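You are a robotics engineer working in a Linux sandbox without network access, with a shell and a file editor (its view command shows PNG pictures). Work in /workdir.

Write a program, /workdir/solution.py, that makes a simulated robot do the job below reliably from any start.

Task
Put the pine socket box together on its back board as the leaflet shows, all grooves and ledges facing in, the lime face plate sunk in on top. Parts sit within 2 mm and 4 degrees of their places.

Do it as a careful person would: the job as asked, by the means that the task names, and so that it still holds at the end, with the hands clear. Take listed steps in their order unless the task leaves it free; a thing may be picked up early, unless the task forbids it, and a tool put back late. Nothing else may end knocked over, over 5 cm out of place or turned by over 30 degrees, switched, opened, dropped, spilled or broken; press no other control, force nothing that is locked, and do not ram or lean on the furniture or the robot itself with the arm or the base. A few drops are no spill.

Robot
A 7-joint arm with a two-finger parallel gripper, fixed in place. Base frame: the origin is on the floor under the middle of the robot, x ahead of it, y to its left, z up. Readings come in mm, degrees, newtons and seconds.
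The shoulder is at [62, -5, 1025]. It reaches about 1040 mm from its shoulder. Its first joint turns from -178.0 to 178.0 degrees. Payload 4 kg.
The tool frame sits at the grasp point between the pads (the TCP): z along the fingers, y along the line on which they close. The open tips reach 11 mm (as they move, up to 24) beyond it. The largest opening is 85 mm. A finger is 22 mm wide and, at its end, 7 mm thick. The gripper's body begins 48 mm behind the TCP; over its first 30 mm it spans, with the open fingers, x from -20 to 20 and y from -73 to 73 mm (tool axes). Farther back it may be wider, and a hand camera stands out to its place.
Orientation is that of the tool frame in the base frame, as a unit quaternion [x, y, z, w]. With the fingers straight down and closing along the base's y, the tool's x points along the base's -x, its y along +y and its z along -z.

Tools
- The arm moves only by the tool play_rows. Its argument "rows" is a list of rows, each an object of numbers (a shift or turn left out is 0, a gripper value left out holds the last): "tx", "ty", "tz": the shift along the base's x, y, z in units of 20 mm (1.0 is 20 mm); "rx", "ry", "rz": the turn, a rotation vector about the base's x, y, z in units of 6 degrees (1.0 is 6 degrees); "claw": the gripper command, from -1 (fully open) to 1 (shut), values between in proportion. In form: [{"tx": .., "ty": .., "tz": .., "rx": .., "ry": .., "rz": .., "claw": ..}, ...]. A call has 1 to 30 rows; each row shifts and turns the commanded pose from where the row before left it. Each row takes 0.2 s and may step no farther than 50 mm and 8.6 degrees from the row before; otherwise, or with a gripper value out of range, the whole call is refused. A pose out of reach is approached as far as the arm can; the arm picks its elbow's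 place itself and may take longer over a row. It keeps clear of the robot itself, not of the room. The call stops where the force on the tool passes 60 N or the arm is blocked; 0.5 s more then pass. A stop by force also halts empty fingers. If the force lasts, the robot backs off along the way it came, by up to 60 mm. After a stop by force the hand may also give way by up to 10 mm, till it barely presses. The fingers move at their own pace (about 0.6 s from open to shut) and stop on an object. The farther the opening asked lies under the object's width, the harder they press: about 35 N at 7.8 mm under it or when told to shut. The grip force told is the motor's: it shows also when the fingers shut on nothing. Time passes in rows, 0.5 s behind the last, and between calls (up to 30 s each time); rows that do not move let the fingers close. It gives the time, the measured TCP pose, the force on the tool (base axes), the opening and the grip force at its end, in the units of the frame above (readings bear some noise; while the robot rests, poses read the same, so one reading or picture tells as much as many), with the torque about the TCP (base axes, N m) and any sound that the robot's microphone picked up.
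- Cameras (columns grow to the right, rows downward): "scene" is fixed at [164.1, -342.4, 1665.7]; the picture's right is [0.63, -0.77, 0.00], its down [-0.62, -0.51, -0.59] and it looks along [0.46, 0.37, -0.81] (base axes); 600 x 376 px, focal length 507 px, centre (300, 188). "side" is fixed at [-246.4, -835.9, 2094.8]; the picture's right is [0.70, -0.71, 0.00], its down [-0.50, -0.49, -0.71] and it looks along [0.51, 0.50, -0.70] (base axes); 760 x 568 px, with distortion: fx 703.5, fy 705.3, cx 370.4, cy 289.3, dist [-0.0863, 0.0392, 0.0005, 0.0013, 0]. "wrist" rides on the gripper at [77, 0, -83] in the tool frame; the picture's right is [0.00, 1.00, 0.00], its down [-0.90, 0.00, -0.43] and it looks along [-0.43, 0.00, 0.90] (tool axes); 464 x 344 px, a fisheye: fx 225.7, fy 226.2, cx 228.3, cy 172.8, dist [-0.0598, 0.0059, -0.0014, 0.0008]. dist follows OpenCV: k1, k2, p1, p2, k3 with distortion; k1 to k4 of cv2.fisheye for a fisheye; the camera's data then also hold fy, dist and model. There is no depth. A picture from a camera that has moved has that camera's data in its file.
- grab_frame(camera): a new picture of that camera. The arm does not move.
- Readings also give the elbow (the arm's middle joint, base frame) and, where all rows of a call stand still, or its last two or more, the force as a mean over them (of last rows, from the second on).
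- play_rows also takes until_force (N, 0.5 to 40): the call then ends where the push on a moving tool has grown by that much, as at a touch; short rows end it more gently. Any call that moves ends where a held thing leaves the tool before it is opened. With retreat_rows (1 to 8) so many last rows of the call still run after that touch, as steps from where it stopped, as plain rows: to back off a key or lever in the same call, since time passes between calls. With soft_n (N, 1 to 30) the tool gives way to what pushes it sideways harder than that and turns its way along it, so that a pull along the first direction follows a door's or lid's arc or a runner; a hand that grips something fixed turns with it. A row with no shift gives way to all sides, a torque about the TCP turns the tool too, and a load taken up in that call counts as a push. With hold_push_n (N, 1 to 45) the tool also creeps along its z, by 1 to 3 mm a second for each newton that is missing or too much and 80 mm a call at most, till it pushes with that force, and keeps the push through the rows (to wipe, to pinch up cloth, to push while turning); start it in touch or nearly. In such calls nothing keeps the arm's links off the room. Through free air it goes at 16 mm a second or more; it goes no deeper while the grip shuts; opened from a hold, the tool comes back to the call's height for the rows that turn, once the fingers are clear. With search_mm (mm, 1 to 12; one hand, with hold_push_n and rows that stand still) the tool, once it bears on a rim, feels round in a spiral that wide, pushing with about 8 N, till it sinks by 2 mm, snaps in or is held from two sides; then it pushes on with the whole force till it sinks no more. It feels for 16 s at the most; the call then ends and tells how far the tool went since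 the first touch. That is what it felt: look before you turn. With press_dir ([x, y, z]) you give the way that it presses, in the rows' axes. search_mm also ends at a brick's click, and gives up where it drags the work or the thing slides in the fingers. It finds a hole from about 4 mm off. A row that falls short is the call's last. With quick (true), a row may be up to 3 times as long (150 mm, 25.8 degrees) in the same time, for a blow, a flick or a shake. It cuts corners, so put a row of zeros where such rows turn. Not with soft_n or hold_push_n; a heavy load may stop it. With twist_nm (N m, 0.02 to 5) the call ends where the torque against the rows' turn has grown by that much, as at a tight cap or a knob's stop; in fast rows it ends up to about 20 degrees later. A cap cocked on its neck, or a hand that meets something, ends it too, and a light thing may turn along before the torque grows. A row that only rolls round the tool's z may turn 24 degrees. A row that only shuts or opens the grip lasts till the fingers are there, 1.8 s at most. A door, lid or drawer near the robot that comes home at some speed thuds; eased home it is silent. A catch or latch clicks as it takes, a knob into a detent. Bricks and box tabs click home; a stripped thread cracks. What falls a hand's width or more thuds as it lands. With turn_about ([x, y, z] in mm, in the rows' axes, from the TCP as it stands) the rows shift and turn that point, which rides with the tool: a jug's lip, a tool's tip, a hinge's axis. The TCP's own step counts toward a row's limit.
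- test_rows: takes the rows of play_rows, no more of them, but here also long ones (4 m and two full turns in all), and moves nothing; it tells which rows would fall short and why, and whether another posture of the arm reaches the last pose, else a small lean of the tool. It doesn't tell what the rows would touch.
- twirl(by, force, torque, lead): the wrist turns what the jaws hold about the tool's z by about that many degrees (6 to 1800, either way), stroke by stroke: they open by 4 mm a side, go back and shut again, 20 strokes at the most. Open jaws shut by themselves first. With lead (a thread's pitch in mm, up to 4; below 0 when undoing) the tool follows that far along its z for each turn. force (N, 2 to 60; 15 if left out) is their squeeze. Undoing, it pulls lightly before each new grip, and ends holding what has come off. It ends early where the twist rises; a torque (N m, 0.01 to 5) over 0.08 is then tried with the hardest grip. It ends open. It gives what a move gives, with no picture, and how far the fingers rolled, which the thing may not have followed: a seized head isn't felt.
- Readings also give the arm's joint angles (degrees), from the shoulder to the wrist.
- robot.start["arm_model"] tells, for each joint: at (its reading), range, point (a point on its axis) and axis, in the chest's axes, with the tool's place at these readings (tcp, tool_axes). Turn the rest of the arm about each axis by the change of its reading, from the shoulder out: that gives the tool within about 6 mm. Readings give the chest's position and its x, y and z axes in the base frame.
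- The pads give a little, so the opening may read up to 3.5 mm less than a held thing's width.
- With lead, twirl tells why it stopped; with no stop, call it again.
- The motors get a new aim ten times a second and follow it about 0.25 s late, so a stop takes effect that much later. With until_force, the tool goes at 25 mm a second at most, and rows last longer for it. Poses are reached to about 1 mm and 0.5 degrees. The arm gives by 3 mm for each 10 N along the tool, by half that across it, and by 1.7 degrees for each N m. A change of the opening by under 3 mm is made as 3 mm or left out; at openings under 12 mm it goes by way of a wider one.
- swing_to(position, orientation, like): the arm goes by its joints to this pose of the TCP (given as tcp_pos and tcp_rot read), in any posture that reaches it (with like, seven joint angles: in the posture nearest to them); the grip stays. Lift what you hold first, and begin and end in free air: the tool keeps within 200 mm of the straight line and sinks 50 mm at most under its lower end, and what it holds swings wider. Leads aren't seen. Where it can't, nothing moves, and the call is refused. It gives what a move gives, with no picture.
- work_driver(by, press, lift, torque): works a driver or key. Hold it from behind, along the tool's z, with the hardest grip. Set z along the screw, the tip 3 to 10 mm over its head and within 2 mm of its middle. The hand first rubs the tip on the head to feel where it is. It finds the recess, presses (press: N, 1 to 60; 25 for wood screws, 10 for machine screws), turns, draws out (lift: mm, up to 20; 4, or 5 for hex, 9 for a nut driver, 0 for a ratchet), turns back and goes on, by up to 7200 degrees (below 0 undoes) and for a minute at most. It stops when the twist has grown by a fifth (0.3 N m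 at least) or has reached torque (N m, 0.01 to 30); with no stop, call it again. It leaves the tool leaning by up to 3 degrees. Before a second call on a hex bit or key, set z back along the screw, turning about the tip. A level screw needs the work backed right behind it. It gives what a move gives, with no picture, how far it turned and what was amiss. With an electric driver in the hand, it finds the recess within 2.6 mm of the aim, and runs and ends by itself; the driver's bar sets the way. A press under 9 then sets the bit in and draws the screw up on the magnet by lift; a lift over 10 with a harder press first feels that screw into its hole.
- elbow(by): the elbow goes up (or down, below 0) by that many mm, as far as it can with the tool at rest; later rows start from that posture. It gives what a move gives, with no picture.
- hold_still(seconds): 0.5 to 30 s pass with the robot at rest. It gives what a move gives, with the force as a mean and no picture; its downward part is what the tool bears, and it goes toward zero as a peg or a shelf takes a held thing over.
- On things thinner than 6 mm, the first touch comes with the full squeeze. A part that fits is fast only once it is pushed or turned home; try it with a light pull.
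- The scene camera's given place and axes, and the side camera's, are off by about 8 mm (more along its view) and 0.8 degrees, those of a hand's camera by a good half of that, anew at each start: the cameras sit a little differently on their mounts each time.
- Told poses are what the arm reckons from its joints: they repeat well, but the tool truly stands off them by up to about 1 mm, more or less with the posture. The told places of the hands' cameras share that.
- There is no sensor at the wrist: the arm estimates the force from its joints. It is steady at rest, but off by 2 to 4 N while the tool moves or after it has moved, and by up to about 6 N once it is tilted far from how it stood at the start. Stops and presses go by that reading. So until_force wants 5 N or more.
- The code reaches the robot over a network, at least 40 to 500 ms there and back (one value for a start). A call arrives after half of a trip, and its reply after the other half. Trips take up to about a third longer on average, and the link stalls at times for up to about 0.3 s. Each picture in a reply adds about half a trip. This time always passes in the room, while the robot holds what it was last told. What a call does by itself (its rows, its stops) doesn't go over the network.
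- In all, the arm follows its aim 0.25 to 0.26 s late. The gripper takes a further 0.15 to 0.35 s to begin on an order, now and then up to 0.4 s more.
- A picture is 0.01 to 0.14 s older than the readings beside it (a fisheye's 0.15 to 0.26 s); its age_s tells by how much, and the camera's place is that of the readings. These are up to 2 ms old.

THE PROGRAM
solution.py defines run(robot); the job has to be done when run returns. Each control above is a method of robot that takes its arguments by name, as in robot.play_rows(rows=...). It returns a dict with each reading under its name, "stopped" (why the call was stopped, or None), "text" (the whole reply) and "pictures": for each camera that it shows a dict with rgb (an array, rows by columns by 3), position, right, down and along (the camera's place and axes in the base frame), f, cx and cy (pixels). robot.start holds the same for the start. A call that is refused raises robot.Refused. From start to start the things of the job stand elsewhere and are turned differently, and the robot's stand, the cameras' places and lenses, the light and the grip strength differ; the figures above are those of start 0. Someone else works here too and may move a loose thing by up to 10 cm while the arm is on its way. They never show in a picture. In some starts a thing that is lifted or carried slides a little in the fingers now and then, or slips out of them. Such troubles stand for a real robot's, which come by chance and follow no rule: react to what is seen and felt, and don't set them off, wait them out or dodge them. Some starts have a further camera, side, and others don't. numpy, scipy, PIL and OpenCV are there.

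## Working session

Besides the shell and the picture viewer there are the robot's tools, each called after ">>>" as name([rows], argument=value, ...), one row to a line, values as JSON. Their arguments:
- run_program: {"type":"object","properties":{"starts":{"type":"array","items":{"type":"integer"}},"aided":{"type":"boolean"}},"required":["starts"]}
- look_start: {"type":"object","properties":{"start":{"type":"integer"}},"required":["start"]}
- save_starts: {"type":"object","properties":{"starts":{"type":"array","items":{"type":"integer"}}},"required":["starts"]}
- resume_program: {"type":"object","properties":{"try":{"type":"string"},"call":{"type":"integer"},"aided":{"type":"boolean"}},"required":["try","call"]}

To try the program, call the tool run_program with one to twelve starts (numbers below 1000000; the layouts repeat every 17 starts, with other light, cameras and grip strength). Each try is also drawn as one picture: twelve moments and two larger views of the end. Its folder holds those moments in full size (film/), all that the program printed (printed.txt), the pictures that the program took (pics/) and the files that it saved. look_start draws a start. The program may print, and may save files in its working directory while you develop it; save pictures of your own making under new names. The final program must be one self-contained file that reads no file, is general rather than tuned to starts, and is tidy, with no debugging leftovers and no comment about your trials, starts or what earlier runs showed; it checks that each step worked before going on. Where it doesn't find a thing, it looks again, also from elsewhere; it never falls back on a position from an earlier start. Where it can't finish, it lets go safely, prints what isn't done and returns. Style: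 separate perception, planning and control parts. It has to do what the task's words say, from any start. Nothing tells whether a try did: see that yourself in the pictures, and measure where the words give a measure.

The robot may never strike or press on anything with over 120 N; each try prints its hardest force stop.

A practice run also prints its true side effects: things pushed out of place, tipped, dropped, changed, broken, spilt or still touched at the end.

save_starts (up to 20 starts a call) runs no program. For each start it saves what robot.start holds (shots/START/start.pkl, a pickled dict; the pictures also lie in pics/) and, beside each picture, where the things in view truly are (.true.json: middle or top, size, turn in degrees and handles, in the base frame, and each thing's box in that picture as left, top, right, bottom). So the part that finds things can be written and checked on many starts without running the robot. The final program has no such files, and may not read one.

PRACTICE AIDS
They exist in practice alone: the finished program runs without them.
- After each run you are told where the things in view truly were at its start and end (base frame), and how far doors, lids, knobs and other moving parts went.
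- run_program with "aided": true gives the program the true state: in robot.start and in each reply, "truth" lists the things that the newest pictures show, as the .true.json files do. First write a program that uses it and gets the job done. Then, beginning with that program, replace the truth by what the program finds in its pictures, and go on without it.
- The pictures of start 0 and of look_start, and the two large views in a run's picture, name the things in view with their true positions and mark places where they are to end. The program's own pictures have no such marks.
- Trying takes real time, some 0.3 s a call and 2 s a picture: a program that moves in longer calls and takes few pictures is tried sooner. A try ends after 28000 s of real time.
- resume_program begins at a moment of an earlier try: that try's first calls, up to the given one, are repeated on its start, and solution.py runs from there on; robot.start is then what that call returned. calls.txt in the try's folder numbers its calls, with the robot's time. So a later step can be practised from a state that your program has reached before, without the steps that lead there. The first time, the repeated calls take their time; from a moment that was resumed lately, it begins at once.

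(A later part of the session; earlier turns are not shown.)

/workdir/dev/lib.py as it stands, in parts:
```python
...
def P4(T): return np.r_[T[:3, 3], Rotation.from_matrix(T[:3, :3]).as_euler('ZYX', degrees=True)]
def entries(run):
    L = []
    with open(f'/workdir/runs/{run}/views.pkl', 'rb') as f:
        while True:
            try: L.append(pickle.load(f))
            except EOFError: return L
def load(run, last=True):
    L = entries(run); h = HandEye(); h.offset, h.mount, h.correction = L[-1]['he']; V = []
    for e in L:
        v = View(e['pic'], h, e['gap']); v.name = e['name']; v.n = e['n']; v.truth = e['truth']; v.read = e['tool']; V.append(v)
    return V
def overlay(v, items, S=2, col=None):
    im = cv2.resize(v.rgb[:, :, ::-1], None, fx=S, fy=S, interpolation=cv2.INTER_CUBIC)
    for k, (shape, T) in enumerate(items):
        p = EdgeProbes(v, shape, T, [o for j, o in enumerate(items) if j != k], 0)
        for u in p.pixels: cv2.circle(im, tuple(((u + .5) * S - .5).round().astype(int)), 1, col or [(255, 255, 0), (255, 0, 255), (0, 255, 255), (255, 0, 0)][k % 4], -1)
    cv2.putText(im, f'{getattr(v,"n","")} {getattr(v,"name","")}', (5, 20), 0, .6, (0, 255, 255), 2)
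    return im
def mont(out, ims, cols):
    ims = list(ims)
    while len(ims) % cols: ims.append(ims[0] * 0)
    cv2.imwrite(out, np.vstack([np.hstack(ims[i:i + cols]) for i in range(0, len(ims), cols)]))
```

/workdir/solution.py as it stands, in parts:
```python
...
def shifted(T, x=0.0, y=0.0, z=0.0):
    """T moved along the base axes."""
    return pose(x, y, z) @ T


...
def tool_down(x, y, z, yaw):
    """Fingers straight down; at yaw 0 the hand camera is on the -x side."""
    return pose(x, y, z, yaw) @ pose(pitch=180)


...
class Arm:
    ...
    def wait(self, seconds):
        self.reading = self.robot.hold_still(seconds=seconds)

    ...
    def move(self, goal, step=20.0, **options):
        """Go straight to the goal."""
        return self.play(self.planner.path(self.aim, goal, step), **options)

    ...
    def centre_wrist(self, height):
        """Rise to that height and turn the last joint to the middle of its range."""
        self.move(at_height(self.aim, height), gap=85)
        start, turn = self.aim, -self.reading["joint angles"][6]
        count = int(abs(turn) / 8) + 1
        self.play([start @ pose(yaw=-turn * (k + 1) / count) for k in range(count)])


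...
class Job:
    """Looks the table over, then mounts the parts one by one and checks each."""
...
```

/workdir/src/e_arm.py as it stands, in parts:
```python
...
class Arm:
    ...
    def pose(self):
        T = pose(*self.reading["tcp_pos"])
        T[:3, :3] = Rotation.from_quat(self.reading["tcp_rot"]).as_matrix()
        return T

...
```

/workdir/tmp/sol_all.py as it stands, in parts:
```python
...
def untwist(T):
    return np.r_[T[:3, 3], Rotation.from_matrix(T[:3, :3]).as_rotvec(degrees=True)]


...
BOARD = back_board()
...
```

>>> run_program(starts=[34,35,36,37,38,39,40,41], aided=true)

```text
start 34: the program ran to its end; ended at 421 s after 265 calls; force stops 0; side effects: none; picture: runs/013_start34/film.png
truly, at the start (base frame, mm): dowel middle [510.0, 25.0, 759.0], turned -95.0 degrees; dowel middle [507.0, -15.0, 759.0], turned -95.0 degrees; dowel middle [504.0, -54.0, 759.0], turned -95.0 degrees; dowel middle [501.0, -94.0, 759.0], turned -95.0 degrees; long side middle [597.0, -189.0, 760.0], turned 166.0 degrees; end piece middle [495.0, 217.0, 760.0], turned 52.0 degrees; long side middle [692.0, -267.0, 760.0], turned 7.0 degrees; end piece middle [647.0, 363.0, 760.0], turned -159.0 degrees; lime face plate middle [580.0, 345.0, 754.0], turned -90.0 degrees; clip-in switch middle [505.0, -452.0, 750.0], turned -93.0 degrees; clip-in switch middle [410.0, -452.0, 750.0], turned -85.0 degrees; clip-in blank middle [600.0, -452.0, 748.0], turned -86.0 degrees; clip-in switch middle [505.0, -517.0, 750.0], turned -96.0 degrees; clip-in switch middle [410.0, -517.0, 750.0], turned -87.0 degrees; dowel block middle [506.0, -35.0, 746.0], turned -95.0 degrees; clip-in switch middle [600.0, -517.0, 750.0], turned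 -90.0 degrees
truly, at the end (base frame, mm): dowel middle [704.0, -84.0, 761.0], turned 150.0 degrees; dowel middle [704.0, 36.0, 761.0], turned 92.0 degrees; dowel middle [638.0, -84.0, 761.0], turned 30.0 degrees; dowel middle [638.0, 36.0, 761.0], turned -89.0 degrees; long side middle [704.0, -23.0, 775.0], turned -90.0 degrees; end piece middle [495.0, 217.0, 760.0], turned 52.0 degrees; long side middle [684.0, -243.0, 760.0], turned 16.0 degrees; end piece middle [647.0, 363.0, 760.0], turned -159.0 degrees; lime face plate middle [580.0, 345.0, 754.0], turned -90.0 degrees; clip-in blank middle [600.0, -452.0, 748.0], turned -86.0 degrees; clip-in switch middle [505.0, -452.0, 750.0], turned -93.0 degrees; back board middle [671.0, -24.0, 749.0], turned -90.0 degrees; clip-in switch middle [600.0, -517.0, 750.0], turned -90.0 degrees; dowel block middle [506.0, -35.0, 746.0], turned -95.0 degrees; clip-in switch middle [505.0, -517.0, 750.0], turned -96.0 degrees; clip-in switch middle [410.0, -452.0, 750.0], turned -85.0 degrees
truly, parts that move: brown carton right top flap turns from 90 (shut) to 0 (open) degrees: -0 at the start, -0 to -0 on the way, -0 at the end
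Not finished: the long side is not between the fingers.

start 35: the program ran to its end; ended at 877 s after 489 calls; force stops 0; side effects: none; picture: runs/013_start35/film.png
truly, at the start (base frame, mm): dowel middle [453.0, 77.0, 759.0], turned -92.0 degrees; dowel middle [451.0, 37.0, 759.0], turned -92.0 degrees; dowel middle [450.0, -3.0, 759.0], turned -92.0 degrees; dowel middle [448.0, -43.0, 759.0], turned -92.0 degrees; long side middle [593.0, -225.0, 760.0], turned 12.0 degrees; end piece middle [393.0, 166.0, 760.0], turned 29.0 degrees; long side middle [567.0, -342.0, 760.0], turned 146.0 degrees; end piece middle [388.0, -84.0, 760.0], turned 163.0 degrees; lime face plate middle [434.0, 366.0, 754.0], turned -90.0 degrees; clip-in blank middle [500.0, -452.0, 748.0], turned -86.0 degrees; clip-in switch middle [405.0, -452.0, 750.0], turned -93.0 degrees; clip-in switch middle [310.0, -452.0, 750.0], turned -85.0 degrees; clip-in switch middle [500.0, -517.0, 750.0], turned -90.0 degrees; clip-in switch middle [405.0, -517.0, 750.0], turned -96.0 degrees; clip-in switch middle [310.0, -517.0, 750.0], turned -87.0 degrees; back board middle [570.0, -25.0, 749.0], turned -90.0 degrees
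truly, at the end (base frame, mm): dowel middle [604.0, -85.0, 761.0], turned 135.0 degrees; dowel middle [604.0, 35.0, 761.0], turned 45.0 degrees; dowel middle [538.0, -85.0, 761.0], turned 45.0 degrees; dowel middle [538.0, 35.0, 761.0], turned -105.0 degrees; long side middle [605.0, -25.0, 775.0], turned -90.0 degrees; end piece middle [572.0, -117.0, 775.0], turned -90.0 degrees; long side middle [538.0, -25.0, 775.0], turned 90.0 degrees; end piece middle [571.0, 67.0, 775.0], turned 90.0 degrees; lime face plate middle [572.0, -25.0, 794.0], turned -90.0 degrees; dowel block middle [450.0, 17.0, 746.0], turned -92.0 degrees; back board middle [571.0, -24.0, 749.0], turned -90.0 degrees; socket box leaflet middle [681.0, 335.0, 873.0], turned -90.0 degrees; plate rest middle [434.0, 366.0, 746.0], turned -90.0 degrees
truly, parts that move: brown carton right top flap turns from 90 (shut) to 0 (open) degrees: -0 at the start, -0 to -0 on the way, -0 at the end

start 36: the program ran to its end; ended at 87 s after 50 calls; force stops 0; side effects: none; picture: runs/013_start36/film.png
truly, at the start (base frame, mm): dowel middle [542.0, 108.0, 759.0], turned -74.0 degrees; dowel middle [563.0, 31.0, 759.0], turned -74.0 degrees; dowel middle [574.0, -7.0, 759.0], turned -74.0 degrees; long side middle [714.0, -152.0, 760.0], turned -166.0 degrees; end piece middle [568.0, 185.0, 760.0], turned -106.0 degrees; long side middle [692.0, -288.0, 760.0], turned 172.0 degrees; end piece middle [699.0, 375.0, 760.0], turned 4.0 degrees; lime face plate middle [572.0, 335.0, 754.0], turned -88.0 degrees; dowel block middle [558.0, 51.0, 746.0], turned -74.0 degrees; back board middle [720.0, 25.0, 749.0], turned -90.0 degrees
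truly, at the end (base frame, mm): dowel middle [542.0, 108.0, 759.0], turned -74.0 degrees; dowel middle [553.0, 70.0, 759.0], turned -74.0 degrees; dowel middle [563.0, 31.0, 759.0], turned -74.0 degrees; dowel middle [574.0, -7.0, 759.0], turned -74.0 degrees; long side middle [714.0, -152.0, 760.0], turned -166.0 degrees; end piece middle [568.0, 185.0, 760.0], turned -106.0 degrees; long side middle [692.0, -288.0, 760.0], turned 172.0 degrees; end piece middle [699.0, 375.0, 760.0], turned 4.0 degrees; lime face plate middle [572.0, 335.0, 754.0], turned -88.0 degrees; plate rest middle [572.0, 335.0, 746.0], turned -88.0 degrees; socket box leaflet middle [831.0, 385.0, 873.0], turned -90.0 degrees; dowel block middle [558.0, 51.0, 746.0], turned -74.0 degrees; back board middle [720.0, 25.0, 749.0], turned -90.0 degrees
Not finished: the arm was stopped: out of reach.
n_path>.Setback: the arm was stopped: out of reach

During handling of the above exception, another exception occurred:

Traceback (most recent call last):
  File "solution.py", line 1539, in run
    try: _run0(robot)
         ~~~~~^^^^^^^
  File "solution.py", line 1459, in run
    job.look(point, (-60, 70, 250)), job.look(point, (-20, -70, 200))
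    ~~~~~~~~^^^^^^^^^^^^^^^^^^^^^^^
  File "solution.py", line 1168, in look
    self.go(T)
    ~~~~~~~^^^
  File "solution.py", line 1160, in go
    raise Setback(f"the arm was stopped: {stop}")
<run_path>.Setback: the arm was stopped: out of reach

start 37: the program ran to its end; ended at 109 s after 63 calls; force stops 0; side effects: none; picture: runs/013_start37/film.png
truly, at the start (base frame, mm): long side middle [618.0, -107.0, 760.0], turned -3.0 degrees; end piece middle [448.0, 215.0, 760.0], turned 170.0 degrees; long side middle [706.0, -168.0, 760.0], turned 177.0 degrees; end piece middle [460.0, -30.0, 760.0], turned 118.0 degrees; lime face plate middle [515.0, 503.0, 754.0], turned -62.0 degrees; dowel block middle [508.0, 134.0, 746.0], turned -100.0 degrees; back board middle [620.0, 125.0, 749.0], turned -90.0 degrees; plate rest middle [515.0, 503.0, 746.0], turned -62.0 degrees; socket box leaflet middle [710.0, 487.0, 873.0], turned -94.0 degrees
truly, at the end (base frame, mm): dowel middle [518.0, 193.0, 759.0], turned -100.0 degrees; dowel middle [511.0, 153.0, 759.0], turned -100.0 degrees; dowel middle [504.0, 114.0, 759.0], turned -100.0 degrees; dowel middle [497.0, 75.0, 759.0], turned -100.0 degrees; long side middle [618.0, -107.0, 760.0], turned -3.0 degrees; end piece middle [448.0, 215.0, 760.0], turned 170.0 degrees; long side middle [706.0, -168.0, 760.0], turned 177.0 degrees; end piece middle [460.0, -30.0, 760.0], turned 118.0 degrees; lime face plate middle [515.0, 503.0, 754.0], turned -62.0 degrees; dowel block middle [508.0, 134.0, 746.0], turned -100.0 degrees; back board middle [620.0, 125.0, 749.0], turned -90.0 degrees; clip-in blank middle [550.0, -302.0, 748.0], turned -86.0 degrees; clip-in switch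 middle [455.0, -302.0, 750.0], turned -93.0 degrees; clip-in switch middle [360.0, -302.0, 750.0], turned -85.0 degrees; clip-in switch middle [550.0, -367.0, 750.0], turned -90.0 degrees; clip-in switch middle [455.0, -367.0, 750.0], turned -96.0 degrees
Not finished: the back board could not be measured.

start 38: the program ran to its end; ended at 101 s after 50 calls; force stops 0; side effects: none; picture: runs/013_start38/film.png
truly, at the start (base frame, mm): dowel middle [564.0, 114.0, 759.0], turned -90.0 degrees; dowel middle [564.0, 74.0, 759.0], turned -90.0 degrees; dowel middle [565.0, 34.0, 759.0], turned -90.0 degrees; dowel middle [565.0, -6.0, 759.0], turned -90.0 degrees; long side middle [654.0, -169.0, 760.0], turned -15.0 degrees; end piece middle [494.0, -58.0, 760.0], turned -7.0 degrees; long side middle [719.0, -242.0, 760.0], turned 2.0 degrees; end piece middle [489.0, 304.0, 760.0], turned -1.0 degrees; lime face plate middle [579.0, 376.0, 754.0], turned -84.0 degrees; dowel block middle [564.0, 54.0, 746.0], turned -90.0 degrees; back board middle [670.0, 25.0, 749.0], turned -90.0 degrees
truly, at the end (base frame, mm): dowel middle [564.0, 114.0, 759.0], turned -90.0 degrees; dowel middle [564.0, 74.0, 759.0], turned -90.0 degrees; dowel middle [565.0, 34.0, 759.0], turned -90.0 degrees; dowel middle [565.0, -6.0, 759.0], turned -90.0 degrees; long side middle [654.0, -169.0, 760.0], turned -15.0 degrees; end piece middle [494.0, -58.0, 760.0], turned -7.0 degrees; long side middle [719.0, -242.0, 760.0], turned 2.0 degrees; end piece middle [489.0, 304.0, 760.0], turned -1.0 degrees; lime face plate middle [579.0, 376.0, 754.0], turned -84.0 degrees; plate rest middle [579.0, 376.0, 746.0], turned -84.0 degrees; socket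 box leaflet middle [780.0, 374.0, 873.0], turned -93.0 degrees; dowel block middle [564.0, 54.0, 746.0], turned -90.0 degrees; back board middle [670.0, 25.0, 749.0], turned -90.0 degrees
Not finished: the arm was stopped: out of reach.
n_path>.Setback: the arm was stopped: out of reach

During handling of the above exception, another exception occurred:

Traceback (most recent call last):
  File "solution.py", line 1539, in run
    try: _run0(robot)
         ~~~~~^^^^^^^
  File "solution.py", line 1459, in run
    job.look(point, (-60, 70, 250)), job.look(point, (-20, -70, 200))
    ~~~~~~~~^^^^^^^^^^^^^^^^^^^^^^^
  File "solution.py", line 1168, in look
    self.go(T)
    ~~~~~~~^^^
  File "solution.py", line 1160, in go
    raise Setback(f"the arm was stopped: {stop}")
<run_path>.Setback: the arm was stopped: out of reach

start 39: the program ran to its end; ended at 89 s after 53 calls; force stops 0; side effects: none; picture: runs/013_start39/film.png
truly, at the start (base frame, mm): dowel middle [616.0, 20.0, 759.0], turned -112.0 degrees; dowel middle [601.0, -17.0, 759.0], turned -112.0 degrees; dowel middle [586.0, -54.0, 759.0], turned -112.0 degrees; dowel middle [571.0, -91.0, 759.0], turned -112.0 degrees; long side middle [726.0, -209.0, 760.0], turned -153.0 degrees; end piece middle [528.0, 348.0, 760.0], turned 174.0 degrees; long side middle [652.0, -333.0, 760.0], turned -170.0 degrees; end piece middle [606.0, 87.0, 760.0], turned 85.0 degrees; lime face plate middle [615.0, 267.0, 754.0], turned -100.0 degrees; dowel block middle [593.0, -36.0, 746.0], turned -112.0 degrees; back board middle [720.0, -25.0, 749.0], turned -90.0 degrees
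truly, at the end (base frame, mm): dowel middle [616.0, 20.0, 759.0], turned -112.0 degrees; dowel middle [601.0, -17.0, 759.0], turned -112.0 degrees; dowel middle [586.0, -54.0, 759.0], turned -112.0 degrees; dowel middle [571.0, -91.0, 759.0], turned -112.0 degrees; long side middle [726.0, -209.0, 760.0], turned -153.0 degrees; end piece middle [528.0, 348.0, 760.0], turned 174.0 degrees; long side middle [652.0, -333.0, 760.0], turned -170.0 degrees; end piece middle [606.0, 87.0, 760.0], turned 85.0 degrees; lime face plate middle [615.0, 267.0, 754.0], turned -100.0 degrees; plate rest middle [615.0, 267.0, 746.0], turned -100.0 degrees; socket box leaflet middle [826.0, 341.0, 873.0], turned -90.0 degrees; dowel block middle [593.0, -36.0, 746.0], turned -112.0 degrees; back board middle [720.0, -25.0, 749.0], turned -90.0 degrees; red tape gun middle [558.0, 652.0, 769.0], turned 5.0 degrees
Not finished: the arm was stopped: out of reach.
n_path>.Setback: the arm was stopped: out of reach

During handling of the above exception, another exception occurred:

Traceback (most recent call last):
  File "solution.py", line 1539, in run
    try: _run0(robot)
         ~~~~~^^^^^^^
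  File "solution.py", line 1459, in run
    job.look(point, (-60, 70, 250)), job.look(point, (-20, -70, 200))
    ~~~~~~~~^^^^^^^^^^^^^^^^^^^^^^^
  File "solution.py", line 1168, in look
    self.go(T)
    ~~~~~~~^^^
  File "solution.py", line 1160, in go
    raise Setback(f"the arm was stopped: {stop}")
<run_path>.Setback: the arm was stopped: out of reach

start 40: the program ran to its end; ended at 593 s after 324 calls; force stops 0; side effects: none; picture: runs/013_start40/film.png
truly, at the start (base frame, mm): dowel middle [553.0, -47.0, 759.0], turned -71.0 degrees; dowel middle [566.0, -84.0, 759.0], turned -71.0 degrees; dowel middle [580.0, -122.0, 759.0], turned -71.0 degrees; dowel middle [593.0, -160.0, 759.0], turned -71.0 degrees; long side middle [681.0, -304.0, 760.0], turned -11.0 degrees; end piece middle [620.0, 37.0, 760.0], turned 140.0 degrees; long side middle [626.0, -384.0, 760.0], turned -165.0 degrees; end piece middle [568.0, 284.0, 760.0], turned -8.0 degrees; lime face plate middle [672.0, 232.0, 754.0], turned -82.0 degrees; dowel block middle [573.0, -103.0, 746.0], turned -71.0 degrees; plate rest middle [672.0, 232.0, 746.0], turned -82.0 degrees; back board middle [720.0, -125.0, 749.0], turned -90.0 degrees; socket box leaflet middle [831.0, 227.0, 873.0], turned -89.0 degrees
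truly, at the end (base frame, mm): dowel middle [754.0, -185.0, 761.0], turned 180.0 degrees; dowel middle [753.0, -65.0, 761.0], turned 90.0 degrees; dowel middle [688.0, -185.0, 761.0], turned 45.0 degrees; dowel middle [687.0, -65.0, 761.0], turned -92.0 degrees; long side middle [681.0, -304.0, 760.0], turned -11.0 degrees; end piece middle [620.0, 37.0, 760.0], turned 140.0 degrees; long side middle [688.0, -126.0, 775.0], turned 90.0 degrees; end piece middle [568.0, 284.0, 760.0], turned -8.0 degrees; lime face plate middle [672.0, 232.0, 754.0], turned -82.0 degrees; clip-in switch middle [555.0, -552.0, 750.0], turned -93.0 degrees; clip-in switch middle [460.0, -552.0, 750.0], turned -85.0 degrees; clip-in blank middle [650.0, -552.0, 748.0], turned -86.0 degrees; clip-in switch middle [555.0, -617.0, 750.0], turned -96.0 degrees; clip-in switch middle [460.0, -617.0, 750.0], turned -87.0 degrees; clip-in switch middle [650.0, -617.0, 750.0], turned -90.0 degrees; dowel block middle [573.0, -103.0, 746.0], turned -71.0 degrees
truly, parts that move: brown carton right top flap turns from 90 (shut) to 0 (open) degrees: -0 at the start, -0 to -0 on the way, -0 at the end
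Not finished: the long side does not stay where it is seen.

start 41: the program ran to its end; ended at 479 s after 271 calls; force stops 0; side effects: none; picture: runs/013_start41/film.png
truly, at the start (base frame, mm): dowel middle [501.0, -25.0, 759.0], turned -60.0 degrees; dowel middle [541.0, -94.0, 759.0], turned -60.0 degrees; dowel middle [561.0, -129.0, 759.0], turned -60.0 degrees; long side middle [679.0, -279.0, 760.0], turned -14.0 degrees; end piece middle [617.0, 192.0, 760.0], turned -171.0 degrees; long side middle [580.0, -377.0, 760.0], turned -3.0 degrees; end piece middle [587.0, 64.0, 760.0], turned 147.0 degrees; lime face plate middle [523.0, 260.0, 754.0], turned -78.0 degrees; clip-in switch middle [410.0, -502.0, 750.0], turned -85.0 degrees; clip-in switch middle [505.0, -502.0, 750.0], turned -93.0 degrees; clip-in switch middle [410.0, -567.0, 750.0], turned -87.0 degrees; clip-in switch middle [505.0, -567.0, 750.0], turned -96.0 degrees; clip-in blank middle [600.0, -502.0, 748.0], turned -86.0 degrees; dowel block middle [531.0, -77.0, 746.0], turned -60.0 degrees; clip-in switch middle [600.0, -567.0, 750.0], turned -90.0 degrees
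truly, at the end (base frame, mm): dowel middle [702.0, -135.0, 761.0], turned -157.0 degrees; dowel middle [636.0, -135.0, 761.0], turned 60.0 degrees; dowel middle [637.0, -15.0, 761.0], turned -60.0 degrees; long side middle [679.0, -279.0, 760.0], turned -14.0 degrees; end piece middle [617.0, 192.0, 760.0], turned -171.0 degrees; long side middle [580.0, -377.0, 760.0], turned -3.0 degrees; end piece middle [587.0, 64.0, 760.0], turned 147.0 degrees; lime face plate middle [523.0, 260.0, 754.0], turned -78.0 degrees; clip-in switch middle [505.0, -502.0, 750.0], turned -93.0 degrees; clip-in switch middle [410.0, -502.0, 750.0], turned -85.0 degrees; clip-in blank middle [600.0, -502.0, 748.0], turned -86.0 degrees; clip-in switch middle [505.0, -567.0, 750.0], turned -96.0 degrees; clip-in switch middle [410.0, -567.0, 750.0], turned -87.0 degrees; clip-in switch middle [600.0, -567.0, 750.0], turned -90.0 degrees; dowel block middle [530.0, -77.0, 746.0], turned -60.0 degrees; back board middle [669.0, -75.0, 749.0], turned -90.0 degrees
truly, parts that move: brown carton right top flap turns from 90 (shut) to 0 (open) degrees: -0 at the start, -0 to -0 on the way, -0 at the end
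Not finished: the long side does not stay where it is seen.
```

```bash
cd /workdir; python3 dev/sum.py 013 7 | cut -c1-340; grep -B3 -A1 "!! " runs/013_start34/log.txt | cut -c1-330; tail -12 runs/013_start41/log.txt | cut -c1-150; tail -8 runs/013_start40/log.txt | cut -c1-150
```

```text
013_start34 END calls 265 views 57 t=420 real 206 d1 d1 d1 d1 l1 l0
      [long] #256 t=407 16 {} p=[ 685.6 -197.5  870.2] F=[-0.6  0.  -0.1] gap=0.0 stopped in row 7: the held thing left the tool; the commanded pose is now the measured one
      [long] !! Setback #256 v54 t=407 the long side is not between the fingers
013_start35 END calls 489 views 85 t=877 real 387 d1 d1 d1 d1 l1 l20 e1 e1 f1
      [dowel] hold v32 [-0.7  -0.03 -0.86  0.23 -0.82  0.  ] 0.62/27 [-3.26 -0.4   0.52 -0.54  5.04  0.02] 0.69/36 | true-mine [-0.61 -2.18  2.61] yaw -0.1 size [6.0, 6.0, 30.0]
      [long] hold v47 [ 0.03  0.06 -1.01 -0.04  0.4  -0.11] 0.82/129 [ 0.03  0.06 -1.01 -0.04  0.4  -0.11] 0.82/129 | true-mine [ 0.2 -0.8  3.2] yaw 0.4 size [220.0, 14.0, 40.0]
      [face] hold v81 [-0.06 -0.04 -2.51  0.32 -0.33 -0.13] 0.78/238 [-0.07 -0.07 -2.54  0.25 -0.32 -0.13] 0.78/238 | true-mine [ 0.87 -0.27  1.09] yaw -0.2 size [179.0, 59.0, 4.0]
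013_start36 END calls 50 views 15 t=86 real 56 
      [] #46 t=83 10 {} p=[632.2 283.6 925.1] F=[ 1.  -1.9 -0.5] gap=85.1  ['out of reach, approached as far as the arm can: row 8 (row 8: joint 1 at its end (1 is at the shoulder); short by 10.0 mm and 0.0 degrees)']
      [] !! Setback #46 v14 t=83 the arm was stopped: out of reach
      [] #49 t=86 3 {} p=[632.6 281.9 955.6] F=[ 0.5 -0.6 -1.3] gap=85.1  ['out of reach, approached as far as the arm can: row 2 (row 2: joint 1 at its end (1 is at the shoulder); short by 10.0 mm and 0.0 degrees)']
      [] #50 t=86 11 {} p=[623.1 287.2 956. ] F=[ 1.2 -0.3 -0.6] gap=85.1  ['out of reach, approached as far as the arm can: row 2 (row 2: joint 1 at its end (1 is at the shoulder); short by 11.0 mm and 0.0 degrees)']
      [] !! Setback #50 v15 t=86 the arm was stopped: out of reach
      [] !! EXC Traceback (most recent call last):
013_start37 END calls 63 views 20 t=108 real 54 
      [] !! Stuck #54 v17 t=96 the back board could not be measured
013_start38 END calls 50 views 15 t=101 real 53 
      [] #46 t=96 10 {} p=[580.3 293.1 925. ] F=[-1.3 -0.6  0.3] gap=85.3  ['out of reach, approached as far as the arm can: row 9 (row 9: joint 1 at its end (1 is at the shoulder); short by 24.0 mm and 0.0 degrees)']
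      [] !! Setback #46 v14 t=96 the arm was stopped: out of reach
      [] #50 t=101 13 {} p=[579.9 291.4 984.9] F=[-0.5 -0.6 -0.3] gap=85.3  ['out of reach, approached as far as the arm can: row 2 (row 2: joint 1 at its end (1 is at the shoulder); short by 21.0 mm and 0.0 degrees)']
      [] !! Setback #50 v15 t=101 the arm was stopped: out of reach
      [] !! EXC Traceback (most recent call last):
013_start39 END calls 53 views 16 t=89 real 58 
      [] #49 t=85 10 {} p=[633.1 282.  925.6] F=[-0.3 -0.4 -2. ] gap=85.3  ['out of reach, approached as far as the arm can: row 2 (row 2: joint 1 at its end (1 is at the shoulder); short by 5.0 mm and 0.0 degrees)']
      [] !! Setback #49 v15 t=85 the arm was stopped: out of reach
      [] #52 t=88 3 {} p=[632.9 281.  955.5] F=[-0.1  0.4 -1.7] gap=85.3  ['out of reach, approached as far as the arm can: row 2 (row 2: joint 1 at its end (1 is at the shoulder); short by 10.0 mm and 0.0 degrees)']
      [] #53 t=89 11 {} p=[623.4 284.9 955.7] F=[-0.1 -0.9 -0.2] gap=85.3  ['out of reach, approached as far as the arm can: row 2 (row 2: joint 1 at its end (1 is at the shoulder); short by 11.0 mm and 0.0 degrees)']
      [] !! Setback #53 v16 t=89 the arm was stopped: out of reach
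      [] !! EXC Traceback (most recent call last):
013_start40 END calls 324 views 80 t=592 real 260 d1 d1 d1 d1 l1 l0
      spot long side True moved [24.43  0.08 -0.07  0.04] | true-mine [-24.45   4.45   0.83] yaw
      spot long side True moved [-16.4   -0.12   0.95  -0.07] | true-mine [-8.32  1.5  -0.12] ya
      spot long side True moved [-7.87  0.18 -0.93  0.07] | true-mine [-0.63 -0.16  0.81] yaw -0
      spot long side True moved [23.95 -0.1   0.04 -0.04] | true-mine [-24.14   4.43   0.76] yaw
      spot long side True moved [-13.18   0.15   0.77  -0.04] | true-mine [-11.22   1.8   -0.01]
      spot long side True moved [-10.84  -0.11  -0.84   0.15] | true-mine [-0.55 -0.13  0.84] ya
      spot long side True moved [-12.58  -0.     0.37  -0.15] | true-mine [11.81 -2.47  0.46] ya
013_start41 END calls 271 views 67 t=478 real 224 d1 d1 d1 d1 l0
      [dowel] hold v26 [-0.81  0.18 -0.32 -0.23  2.22  0.  ] 0.64/26 [-0.95  0.2  -5.92 -0.05  0.85  0.  ] 0.76/34 | true-mine [1.53 2.91 2.19] yaw 179.7 size [6.0, 6.0, 30.0]
      [dowel] hold v37 [ 0.32  0.05 -0.01 -0.13 -1.25 -0.  ] 0.82/24 [-0.26  0.1   0.85 -0.23 -1.81 -0.01] 0.81/25 | true-mine [0.4  0.73 2.69] yaw -95.6 size [6.0, 6.0, 30.0]
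      [dowel] hold v38 [ 0.65 -0.22  0.04  0.08 -1.63  0.  ] 0.62/23 [-2.86  0.38 -2.09  0.17 -3.14  0.01] 0.52/31 | true-mine [-0.04  1.25  2.89] yaw -95.6 size [6.0, 6.0, 30.0]
      spot long side True moved [24.6   0.01 -0.02  0.13] | true-mine [-23.85   1.46   1.39] yaw
      spot long side True moved [-24.55   0.     0.59   0.1 ] | true-mine [ 0.66 -0.04  0.8 ] ya
      spot long side True moved [19.9   0.01  0.05 -0.02] | true-mine [-23.93   1.34   1.49] yaw
      spot long side True moved [-24.77  -0.05   0.27   0.13] | true-mine [ 0.8  -0.14  1.22] ya
  home_in err [-0.4  -0.19  0.36] [-0.07  0.2  -0.13]
  hold v53 [-0.36 -0.12  0.14  0.57 -0.25 -0.16] 0.89/108 [-0.84 -0.03  2.85  0.89  1.36 -0.16] 0.87/107 | true-mine [ 0.85  0.81 -0.79] yaw -0.3 size [220.0, 14.0, 40.0]
    #256 t=407 16 {} p=[ 685.6 -197.5  870.2] F=[-0.6  0.  -0.1] gap=0.0 stopped in row 7: the held thing left the tool; the commanded pose is now the measured one 
!! Setback #256 v54 t=407 the long side is not between the fingers
END calls 265 views 57 t=420 real 206
    find long side z758 v57x1 0.68@[ 603.9 -378.5   -3.5]
  spot long side True moved [24.76 -0.04  0.07  0.07] | true-mine [-23.89   1.49   1.41] yaw 0.5 size [220.0, 14.0, 40.0]
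    find long side z758 v59x2 0.86@[ 579.3 -376.9   -3.4]
  spot long side True moved [-24.66   0.04   0.1    0.1 ] | true-mine [ 0.72 -0.07  1.32] yaw 0.4 size [220.0, 14.0, 40.0]
    find long side z758 v60x1 0.85@[ 579.2 -377.    -3.5]
  spot long side True moved [-0.09 -0.13 -0.16 -0.06] | true-mine [0.82 0.05 1.48] yaw 0.5 size [220.0, 14.0, 40.0]
    find long side z758 v61x1 0.73@[ 595.9 -378.    -3.6]
  spot long side True moved [16.71  0.1   0.09 -0.06] | true-mine [-15.87   0.97   1.39] yaw 0.6 size [220.0, 14.0, 40.0]
    find long side z758 v63x2 0.86@[ 579.5 -377.    -3.4]
  spot long side True moved [-16.35  -0.06  -0.03   0.13] | true-mine [0.46 0.02 1.42] yaw 0.4 size [220.0, 14.0, 40.0]
!! Setback #262 v64 t=464 the long side does not stay where it is seen
END calls 271 views 67 t=478 real 224
    find long side z759 v73x2 0.84@[ 658.4 -299.5  -10.9] 0.00@[ 775.4 -301.7 -100.4]
  spot long side True moved [-23.5   -0.24   0.68  -0.09] | true-mine [22.57 -4.46  0.03] yaw -0.1 size [220.0, 14.0, 40.0]
    find long side z759 v74x1 0.91@[ 681.4 -303.9  -10.9]
  spot long side True moved [23.36  0.06 -0.73  0.  ] | true-mine [-0.38 -0.1   0.75] yaw -0.1 size [220.0, 14.0, 40.0]
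    find long side z759 v76x2 0.84@[ 658.2 -299.4  -10.9] 0.00@[ 788.6 -327.8  -85.6]
  spot long side True moved [-23.57   0.07   0.51   0.01] | true-mine [22.76 -4.62  0.24] yaw -0.1 size [220.0, 14.0, 40.0]
!! Setback #315 v77 t=577 the long side does not stay where it is seen
END calls 324 views 80 t=592 real 260
```

```bash
cd /workdir && awk '/MOUNT long/{n++} n==2' runs/013_start35/log.txt | grep -v "^    \|home_in" | head -24 | cut -c1-200; cat > dev/m8.py <<'EOF'
from lib import *
import sys
V=load(sys.argv[1]); E=entries(sys.argv[1])
for v,e in zip(V,E): print(v.n, P4(v.read@pose(pitch=180)).round(0), untwist(v.hand_eye.correction).round(1) if v.n==0 else '', P4(e['board']).round(1) if e['board'] is not None else '')
mont('../tmp/a.png',[overlay(v,[(BOARD,E[-1]['board'])],1) for v in V[5:17]],4)
EOF
cd dev; python3 m8.py 013_start37; tail -5 ../runs/013_start36/calls.txt; ls ../runs/013_start36/film
```

```text
MOUNT long side #239 t=448
  spot long side True moved [ 0.   -0.45 -0.48 -0.1 ] | true-mine [-0.32  0.16  1.26] yaw -0.1 size [220.0, 14.0, 40.0]
  spot long side True moved [ 0.14 -0.09 -0.06  0.02] | true-mine [-0.26  0.01  1.33] yaw -0.1 size [220.0, 14.0, 40.0]
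  pick #246 cost 1.7 final True at [ 558.95 -336.44  782.97  146.13    0.     -0.01]
  hold v53 [ 0.2   0.02  0.81  0.21 -0.42 -0.12] 0.89/134 [ 0.2   0.02  0.81  0.21 -0.42 -0.12] 0.89/134 | true-mine [ 0.57 -0.2   0.32] yaw -0.3 size [220.0, 14.0, 40.0]
  hold v54 [ 0.06 -0.1  -0.17 -0.19 -0.04 -0.03] 0.85/136 [ 0.06 -0.1  -0.17 -0.19 -0.04 -0.03] 0.85/136 | true-mine [-0.77 -0.64  0.01] yaw -0.2 size [220.0, 14.0, 40.0]
  box [-0.24 -0.88 -0.77  0.09] 0.89/311
  hold v55 [-0.07  0.   -0.38 -0.03 -0.    0.05] 0.86/136 [-0.07  0.   -0.38 -0.03 -0.    0.05] 0.86/136 | true-mine [-0.19 -0.07  1.19] yaw 0.3 size [220.0, 14.0, 40.0]
  box [-0.33 -0.4  -0.61 -0.01] 0.88/289
  lower False [ 0.35 -0.29 21.81  0.2  -0.24 -0.06]
  lower False [-0.28  0.19 22.36  0.12  0.08  0.11]
  lower False [-0.05 -1.99 22.34  0.2   0.   -0.3 ]
  lower False [ 0.69  0.26  1.65  0.12  0.   -0.3 ]
  lower False [ 0.69  0.26  1.65  0.12  0.   -0.3 ]
  lower False [ 0.09  0.04  1.35 -0.36  0.   -0.3 ]
  lower False [ 0.09  0.04  1.35 -0.36  0.   -0.3 ]
  lower False [0.09 0.67 1.55 0.12 0.   0.19]
  lower False [0.09 0.57 1.55 0.12 0.   0.19]
  lower False [-0.45 -1.59 22.34 -0.36  0.01  0.19]
  lower False [-1.42  0.15 22.27  0.12  0.17 -0.46]
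  lower False [ 1.49 -0.56  1.55 -0.36  0.01  0.19]
  lower False [ 1.59 -0.56  1.45 -0.36  0.01  0.19]
  hold v56 [-0.08 -0.05 -0.41 -0.02 -0.13  0.06] 0.84/136 [-0.08 -0.05 -0.41 -0.02 -0.13  0.06] 0.84/136 | true-mine [-0.48 -0.09  1.5 ] yaw -0.3 size [220.0, 14.0, 40.0]
  box [-0.11 -0.21 -0.28 -0.02] 0.87/306
0 [ 398.  326. 1060. -136.   35.    0.] [  4.    0.9 -13.5   0.1  -2.8   5.7] 
1 [ 495.  176. 1060. -158.   35.    0.]  
2 [ 530.    0. 1060.  180.   35.   -0.]  
3 [ 495. -175. 1060.  158.   35.   -0.]  
4 [ 398. -327. 1060.  137.   35.    1.]  
5 [652. 186. 846.  90.  -0.  -0.]  [610.8 129.1 758.2  89.6   0.    0. ]
6 [536. 133. 865. 135.   0.  -0.]  [610.8 129.1 758.2  89.6   0.    0. ]
7 [ 507.  129.  804. -180.   20.    0.]  [610.8 129.1 758.2  89.6   0.    0. ]
8 [ 554.  179.  830. -180.    0.   -0.]  [610.8 129.1 758.2  89.6   0.    0. ]
9 [650.  72. 830. -90.  -0.   0.]  [610.8 129.1 758.2  89.6   0.    0. ]
10 [ 542.  102.  865. -120.    0.    0.]  [610.8 129.1 758.2  89.6   0.    0. ]
11 [654. 186. 883.  90.  -0.  -0.]  [614.3 129.4 770.6  83.2   0.1  -0. ]
12 [539. 134. 903. 135.  -0.  -0.]  [614.3 129.4 770.6  83.2   0.1  -0. ]
13 [511. 129. 841. 180.  20.  -0.]  [614.3 129.4 770.6  83.2   0.1  -0. ]
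14 [ 557.  179.  867. -180.   -0.    0.]  [614.3 129.4 770.6  83.2   0.1  -0. ]
15 [654.  72. 868. -90.   0.   0.]  [614.3 129.4 770.6  83.2   0.1  -0. ]
16 [ 546.  102.  902. -120.    0.   -0.]  [614.3 129.4 770.6  83.2   0.1  -0. ]
17 [ 546.  102.  902. -120.    0.   -0.]  [614.2 129.5 770.6  83.2   0.   -0.1]
18 [ 448.  106.  917. -120.   -0.   -0.]  [614.2 129.5 770.6  83.2   0.   -0.1]
19 [ 504.   -6.  846. -120.   20.   -0.]  [614.2 129.5 770.6  83.2   0.   -0.1]
46 82.9 s play_rows
47 84.5 s hold_still
48 84.5 s grab_frame
49 85.5 s play_rows
50 86.5 s play_rows
00_0s.png
01_6s.png
02_12s.png
03_23s.png
04_38s.png
05_44s.png
06_49s.png
07_56s.png
08_62s.png
09_76s.png
10_83s.png
11_87s.png
```

View /workdir/tmp/a.png

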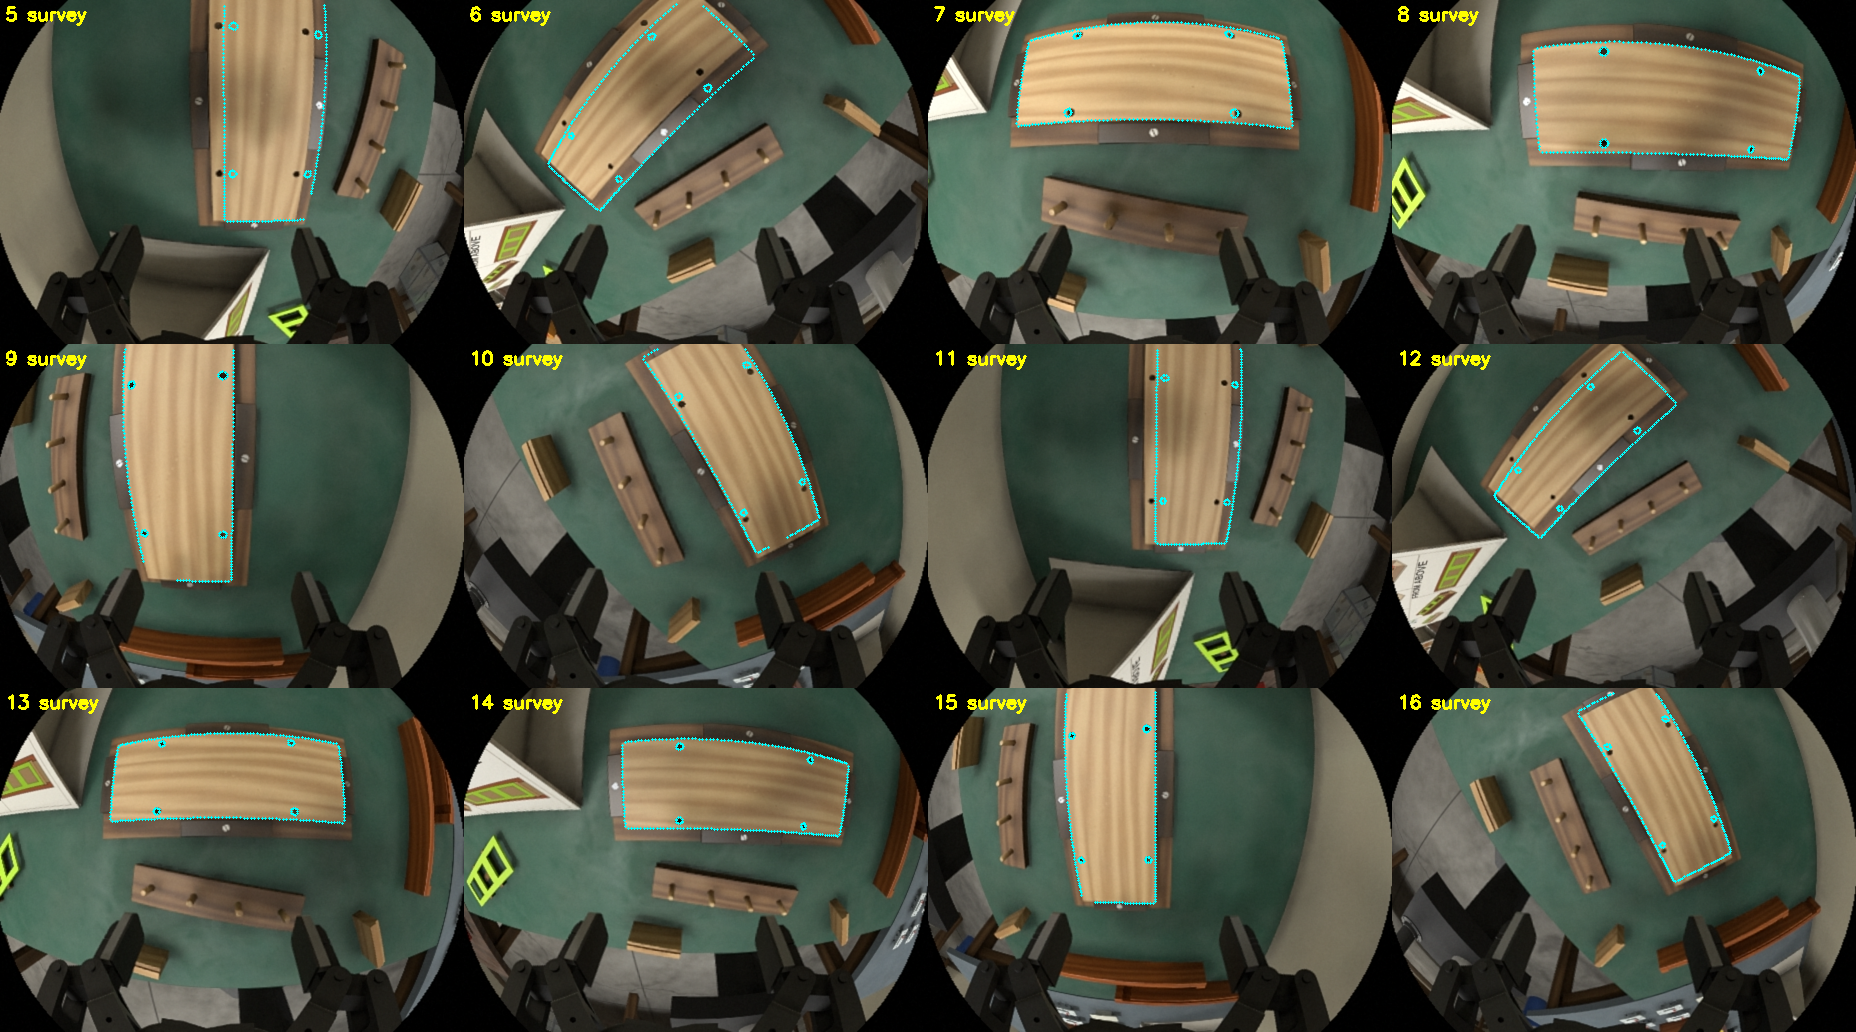

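View /workdir/runs/013_start36/film.png

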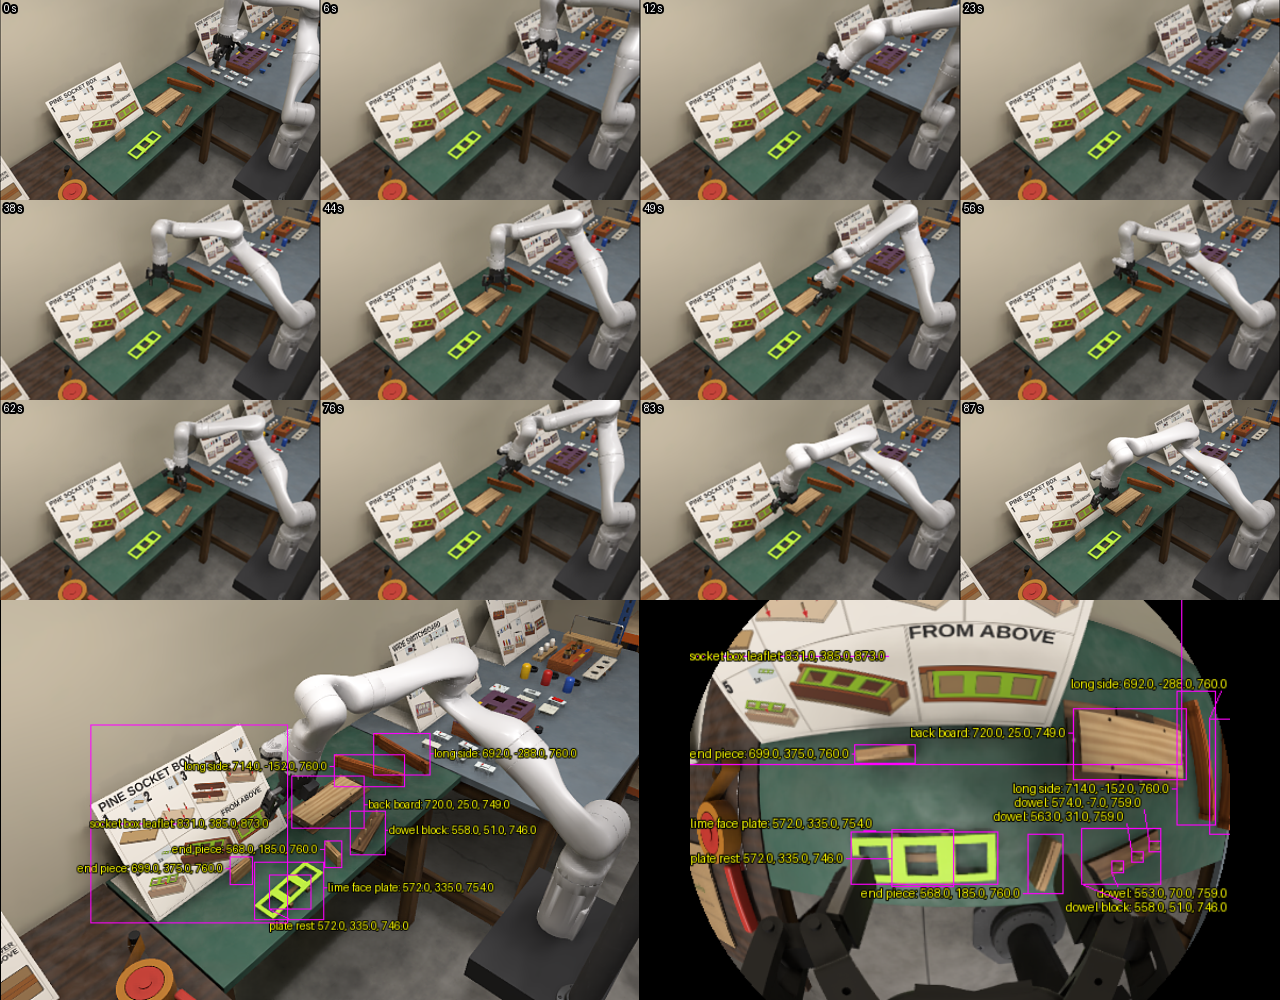

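```bash
cd /workdir && cat > dev/e9.py <<'EOF'
def run(robot):
    j = Job(robot); a = j.arm
    a.centre_wrist(1000); print(a.reading['joint angles'])
    T = tool_down(640, 30, 900, 180); a.move(T); a.wait(1); print(a.reading['joint angles'])
    def go(tag, moves, step=3):
        out = []
        for m in moves:
            a.move(shifted(a.aim, *m), step=step); a.wait(.5); out.append(untwist(a.pose @ inv(a.aim))[5:].tolist() + (a.pose - a.aim)[:3, 3].tolist())
        out = np.array(out); print(tag)
        for k, n in ((1, 'x'), (2, 'y'), (3, 'z'), (0, 'w')): print('  ', n, ' '.join('%.1f' % v for v in out[:, k]))
    go('down 1.5', [(0, 0, -1.5)] * 14)
    go('y .3', [(0, .3, 0)] * 7 + [(0, -.3, 0)] * 7)
    go('x .3', [(.3, 0, 0)] * 7 + [(-.3, 0, 0)] * 7)
    go('cycle', [(0, 0, 6), (0, 0, -6)] * 7)
    go('still', [(0, 0, 0)] * 8)
    go('big', [(0, 40, 30), (0, -40, -30)] * 7, 20)
EOF
cat src/*.py dev/e9.py > solution.py; python3 - <<'EOF'
import pickle
for s in range(17):
    d=pickle.load(open(f'/workdir/shots/{s}/start.pkl','rb')); print(s,d['tcp_pos'],d['joint angles'],end=' ; ' if s%2==0 else '\n')
EOF
```

```text
0 [414.0, 267.9, 995.6] [22.3, 22.6, -21.1, 89.4, 8.5, 69.6, 135.2] ; 1 [447.8, -307.7, 1061.0] [-24.0, 26.4, 24.5, 71.1, -10.7, 84.7, -132.7]
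2 [444.0, -113.8, 1087.1] [13.0, 13.4, 38.7, 86.0, -8.4, 83.5, -154.1] ; 3 [515.5, -110.2, 1000.1] [14.7, 27.7, 44.6, 85.8, -19.8, 74.5, -148.3]
4 [424.6, 288.7, 1081.8] [32.3, 21.6, -9.2, 73.3, 3.4, 85.4, 138.9] ; 5 [304.7, -326.6, 989.2] [-52.7, 16.8, 0.9, 97.5, -0.3, 65.8, -126.3]
6 [493.5, -95.2, 981.0] [17.6, 25.4, 44.4, 92.9, -18.6, 69.5, -149.4] ; 7 [310.2, -338.9, 1001.7] [-53.6, 17.8, 0.4, 93.6, -0.2, 68.7, -126.1]
8 [385.3, 221.5, 991.3] [13.3, 16.9, -26.9, 99.1, 8.4, 65.9, 137.3] ; 9 [469.1, 123.7, 1080.8] [-21.3, 26.1, -60.5, 79.8, 22.5, 86.9, 142.3]
10 [321.6, 328.4, 1063.2] [49.6, 15.4, -2.2, 85.3, 0.6, 79.4, 128.1] ; 11 [506.5, -197.5, 1012.2] [0.2, 28.9, 39.7, 80.0, -18.4, 77.5, -140.1]
12 [360.1, -232.5, 1003.8] [-21.8, 12.4, 19.9, 101.1, -4.5, 67.3, -137.0] ; 13 [413.5, 200.5, 1082.0] [4.7, 15.8, -33.3, 84.0, 8.7, 82.6, 141.9]
14 [444.5, 119.3, 1048.9] [-26.0, 24.4, -63.4, 89.2, 22.1, 80.0, 140.7] ; 15 [249.4, -386.3, 981.9] [-62.1, 19.9, 2.8, 94.3, -1.1, 65.9, -114.9]
16 [442.6, 120.5, 1016.5] [-20.2, 22.0, -52.4, 94.1, 18.2, 72.7, 144.4] ; 
```

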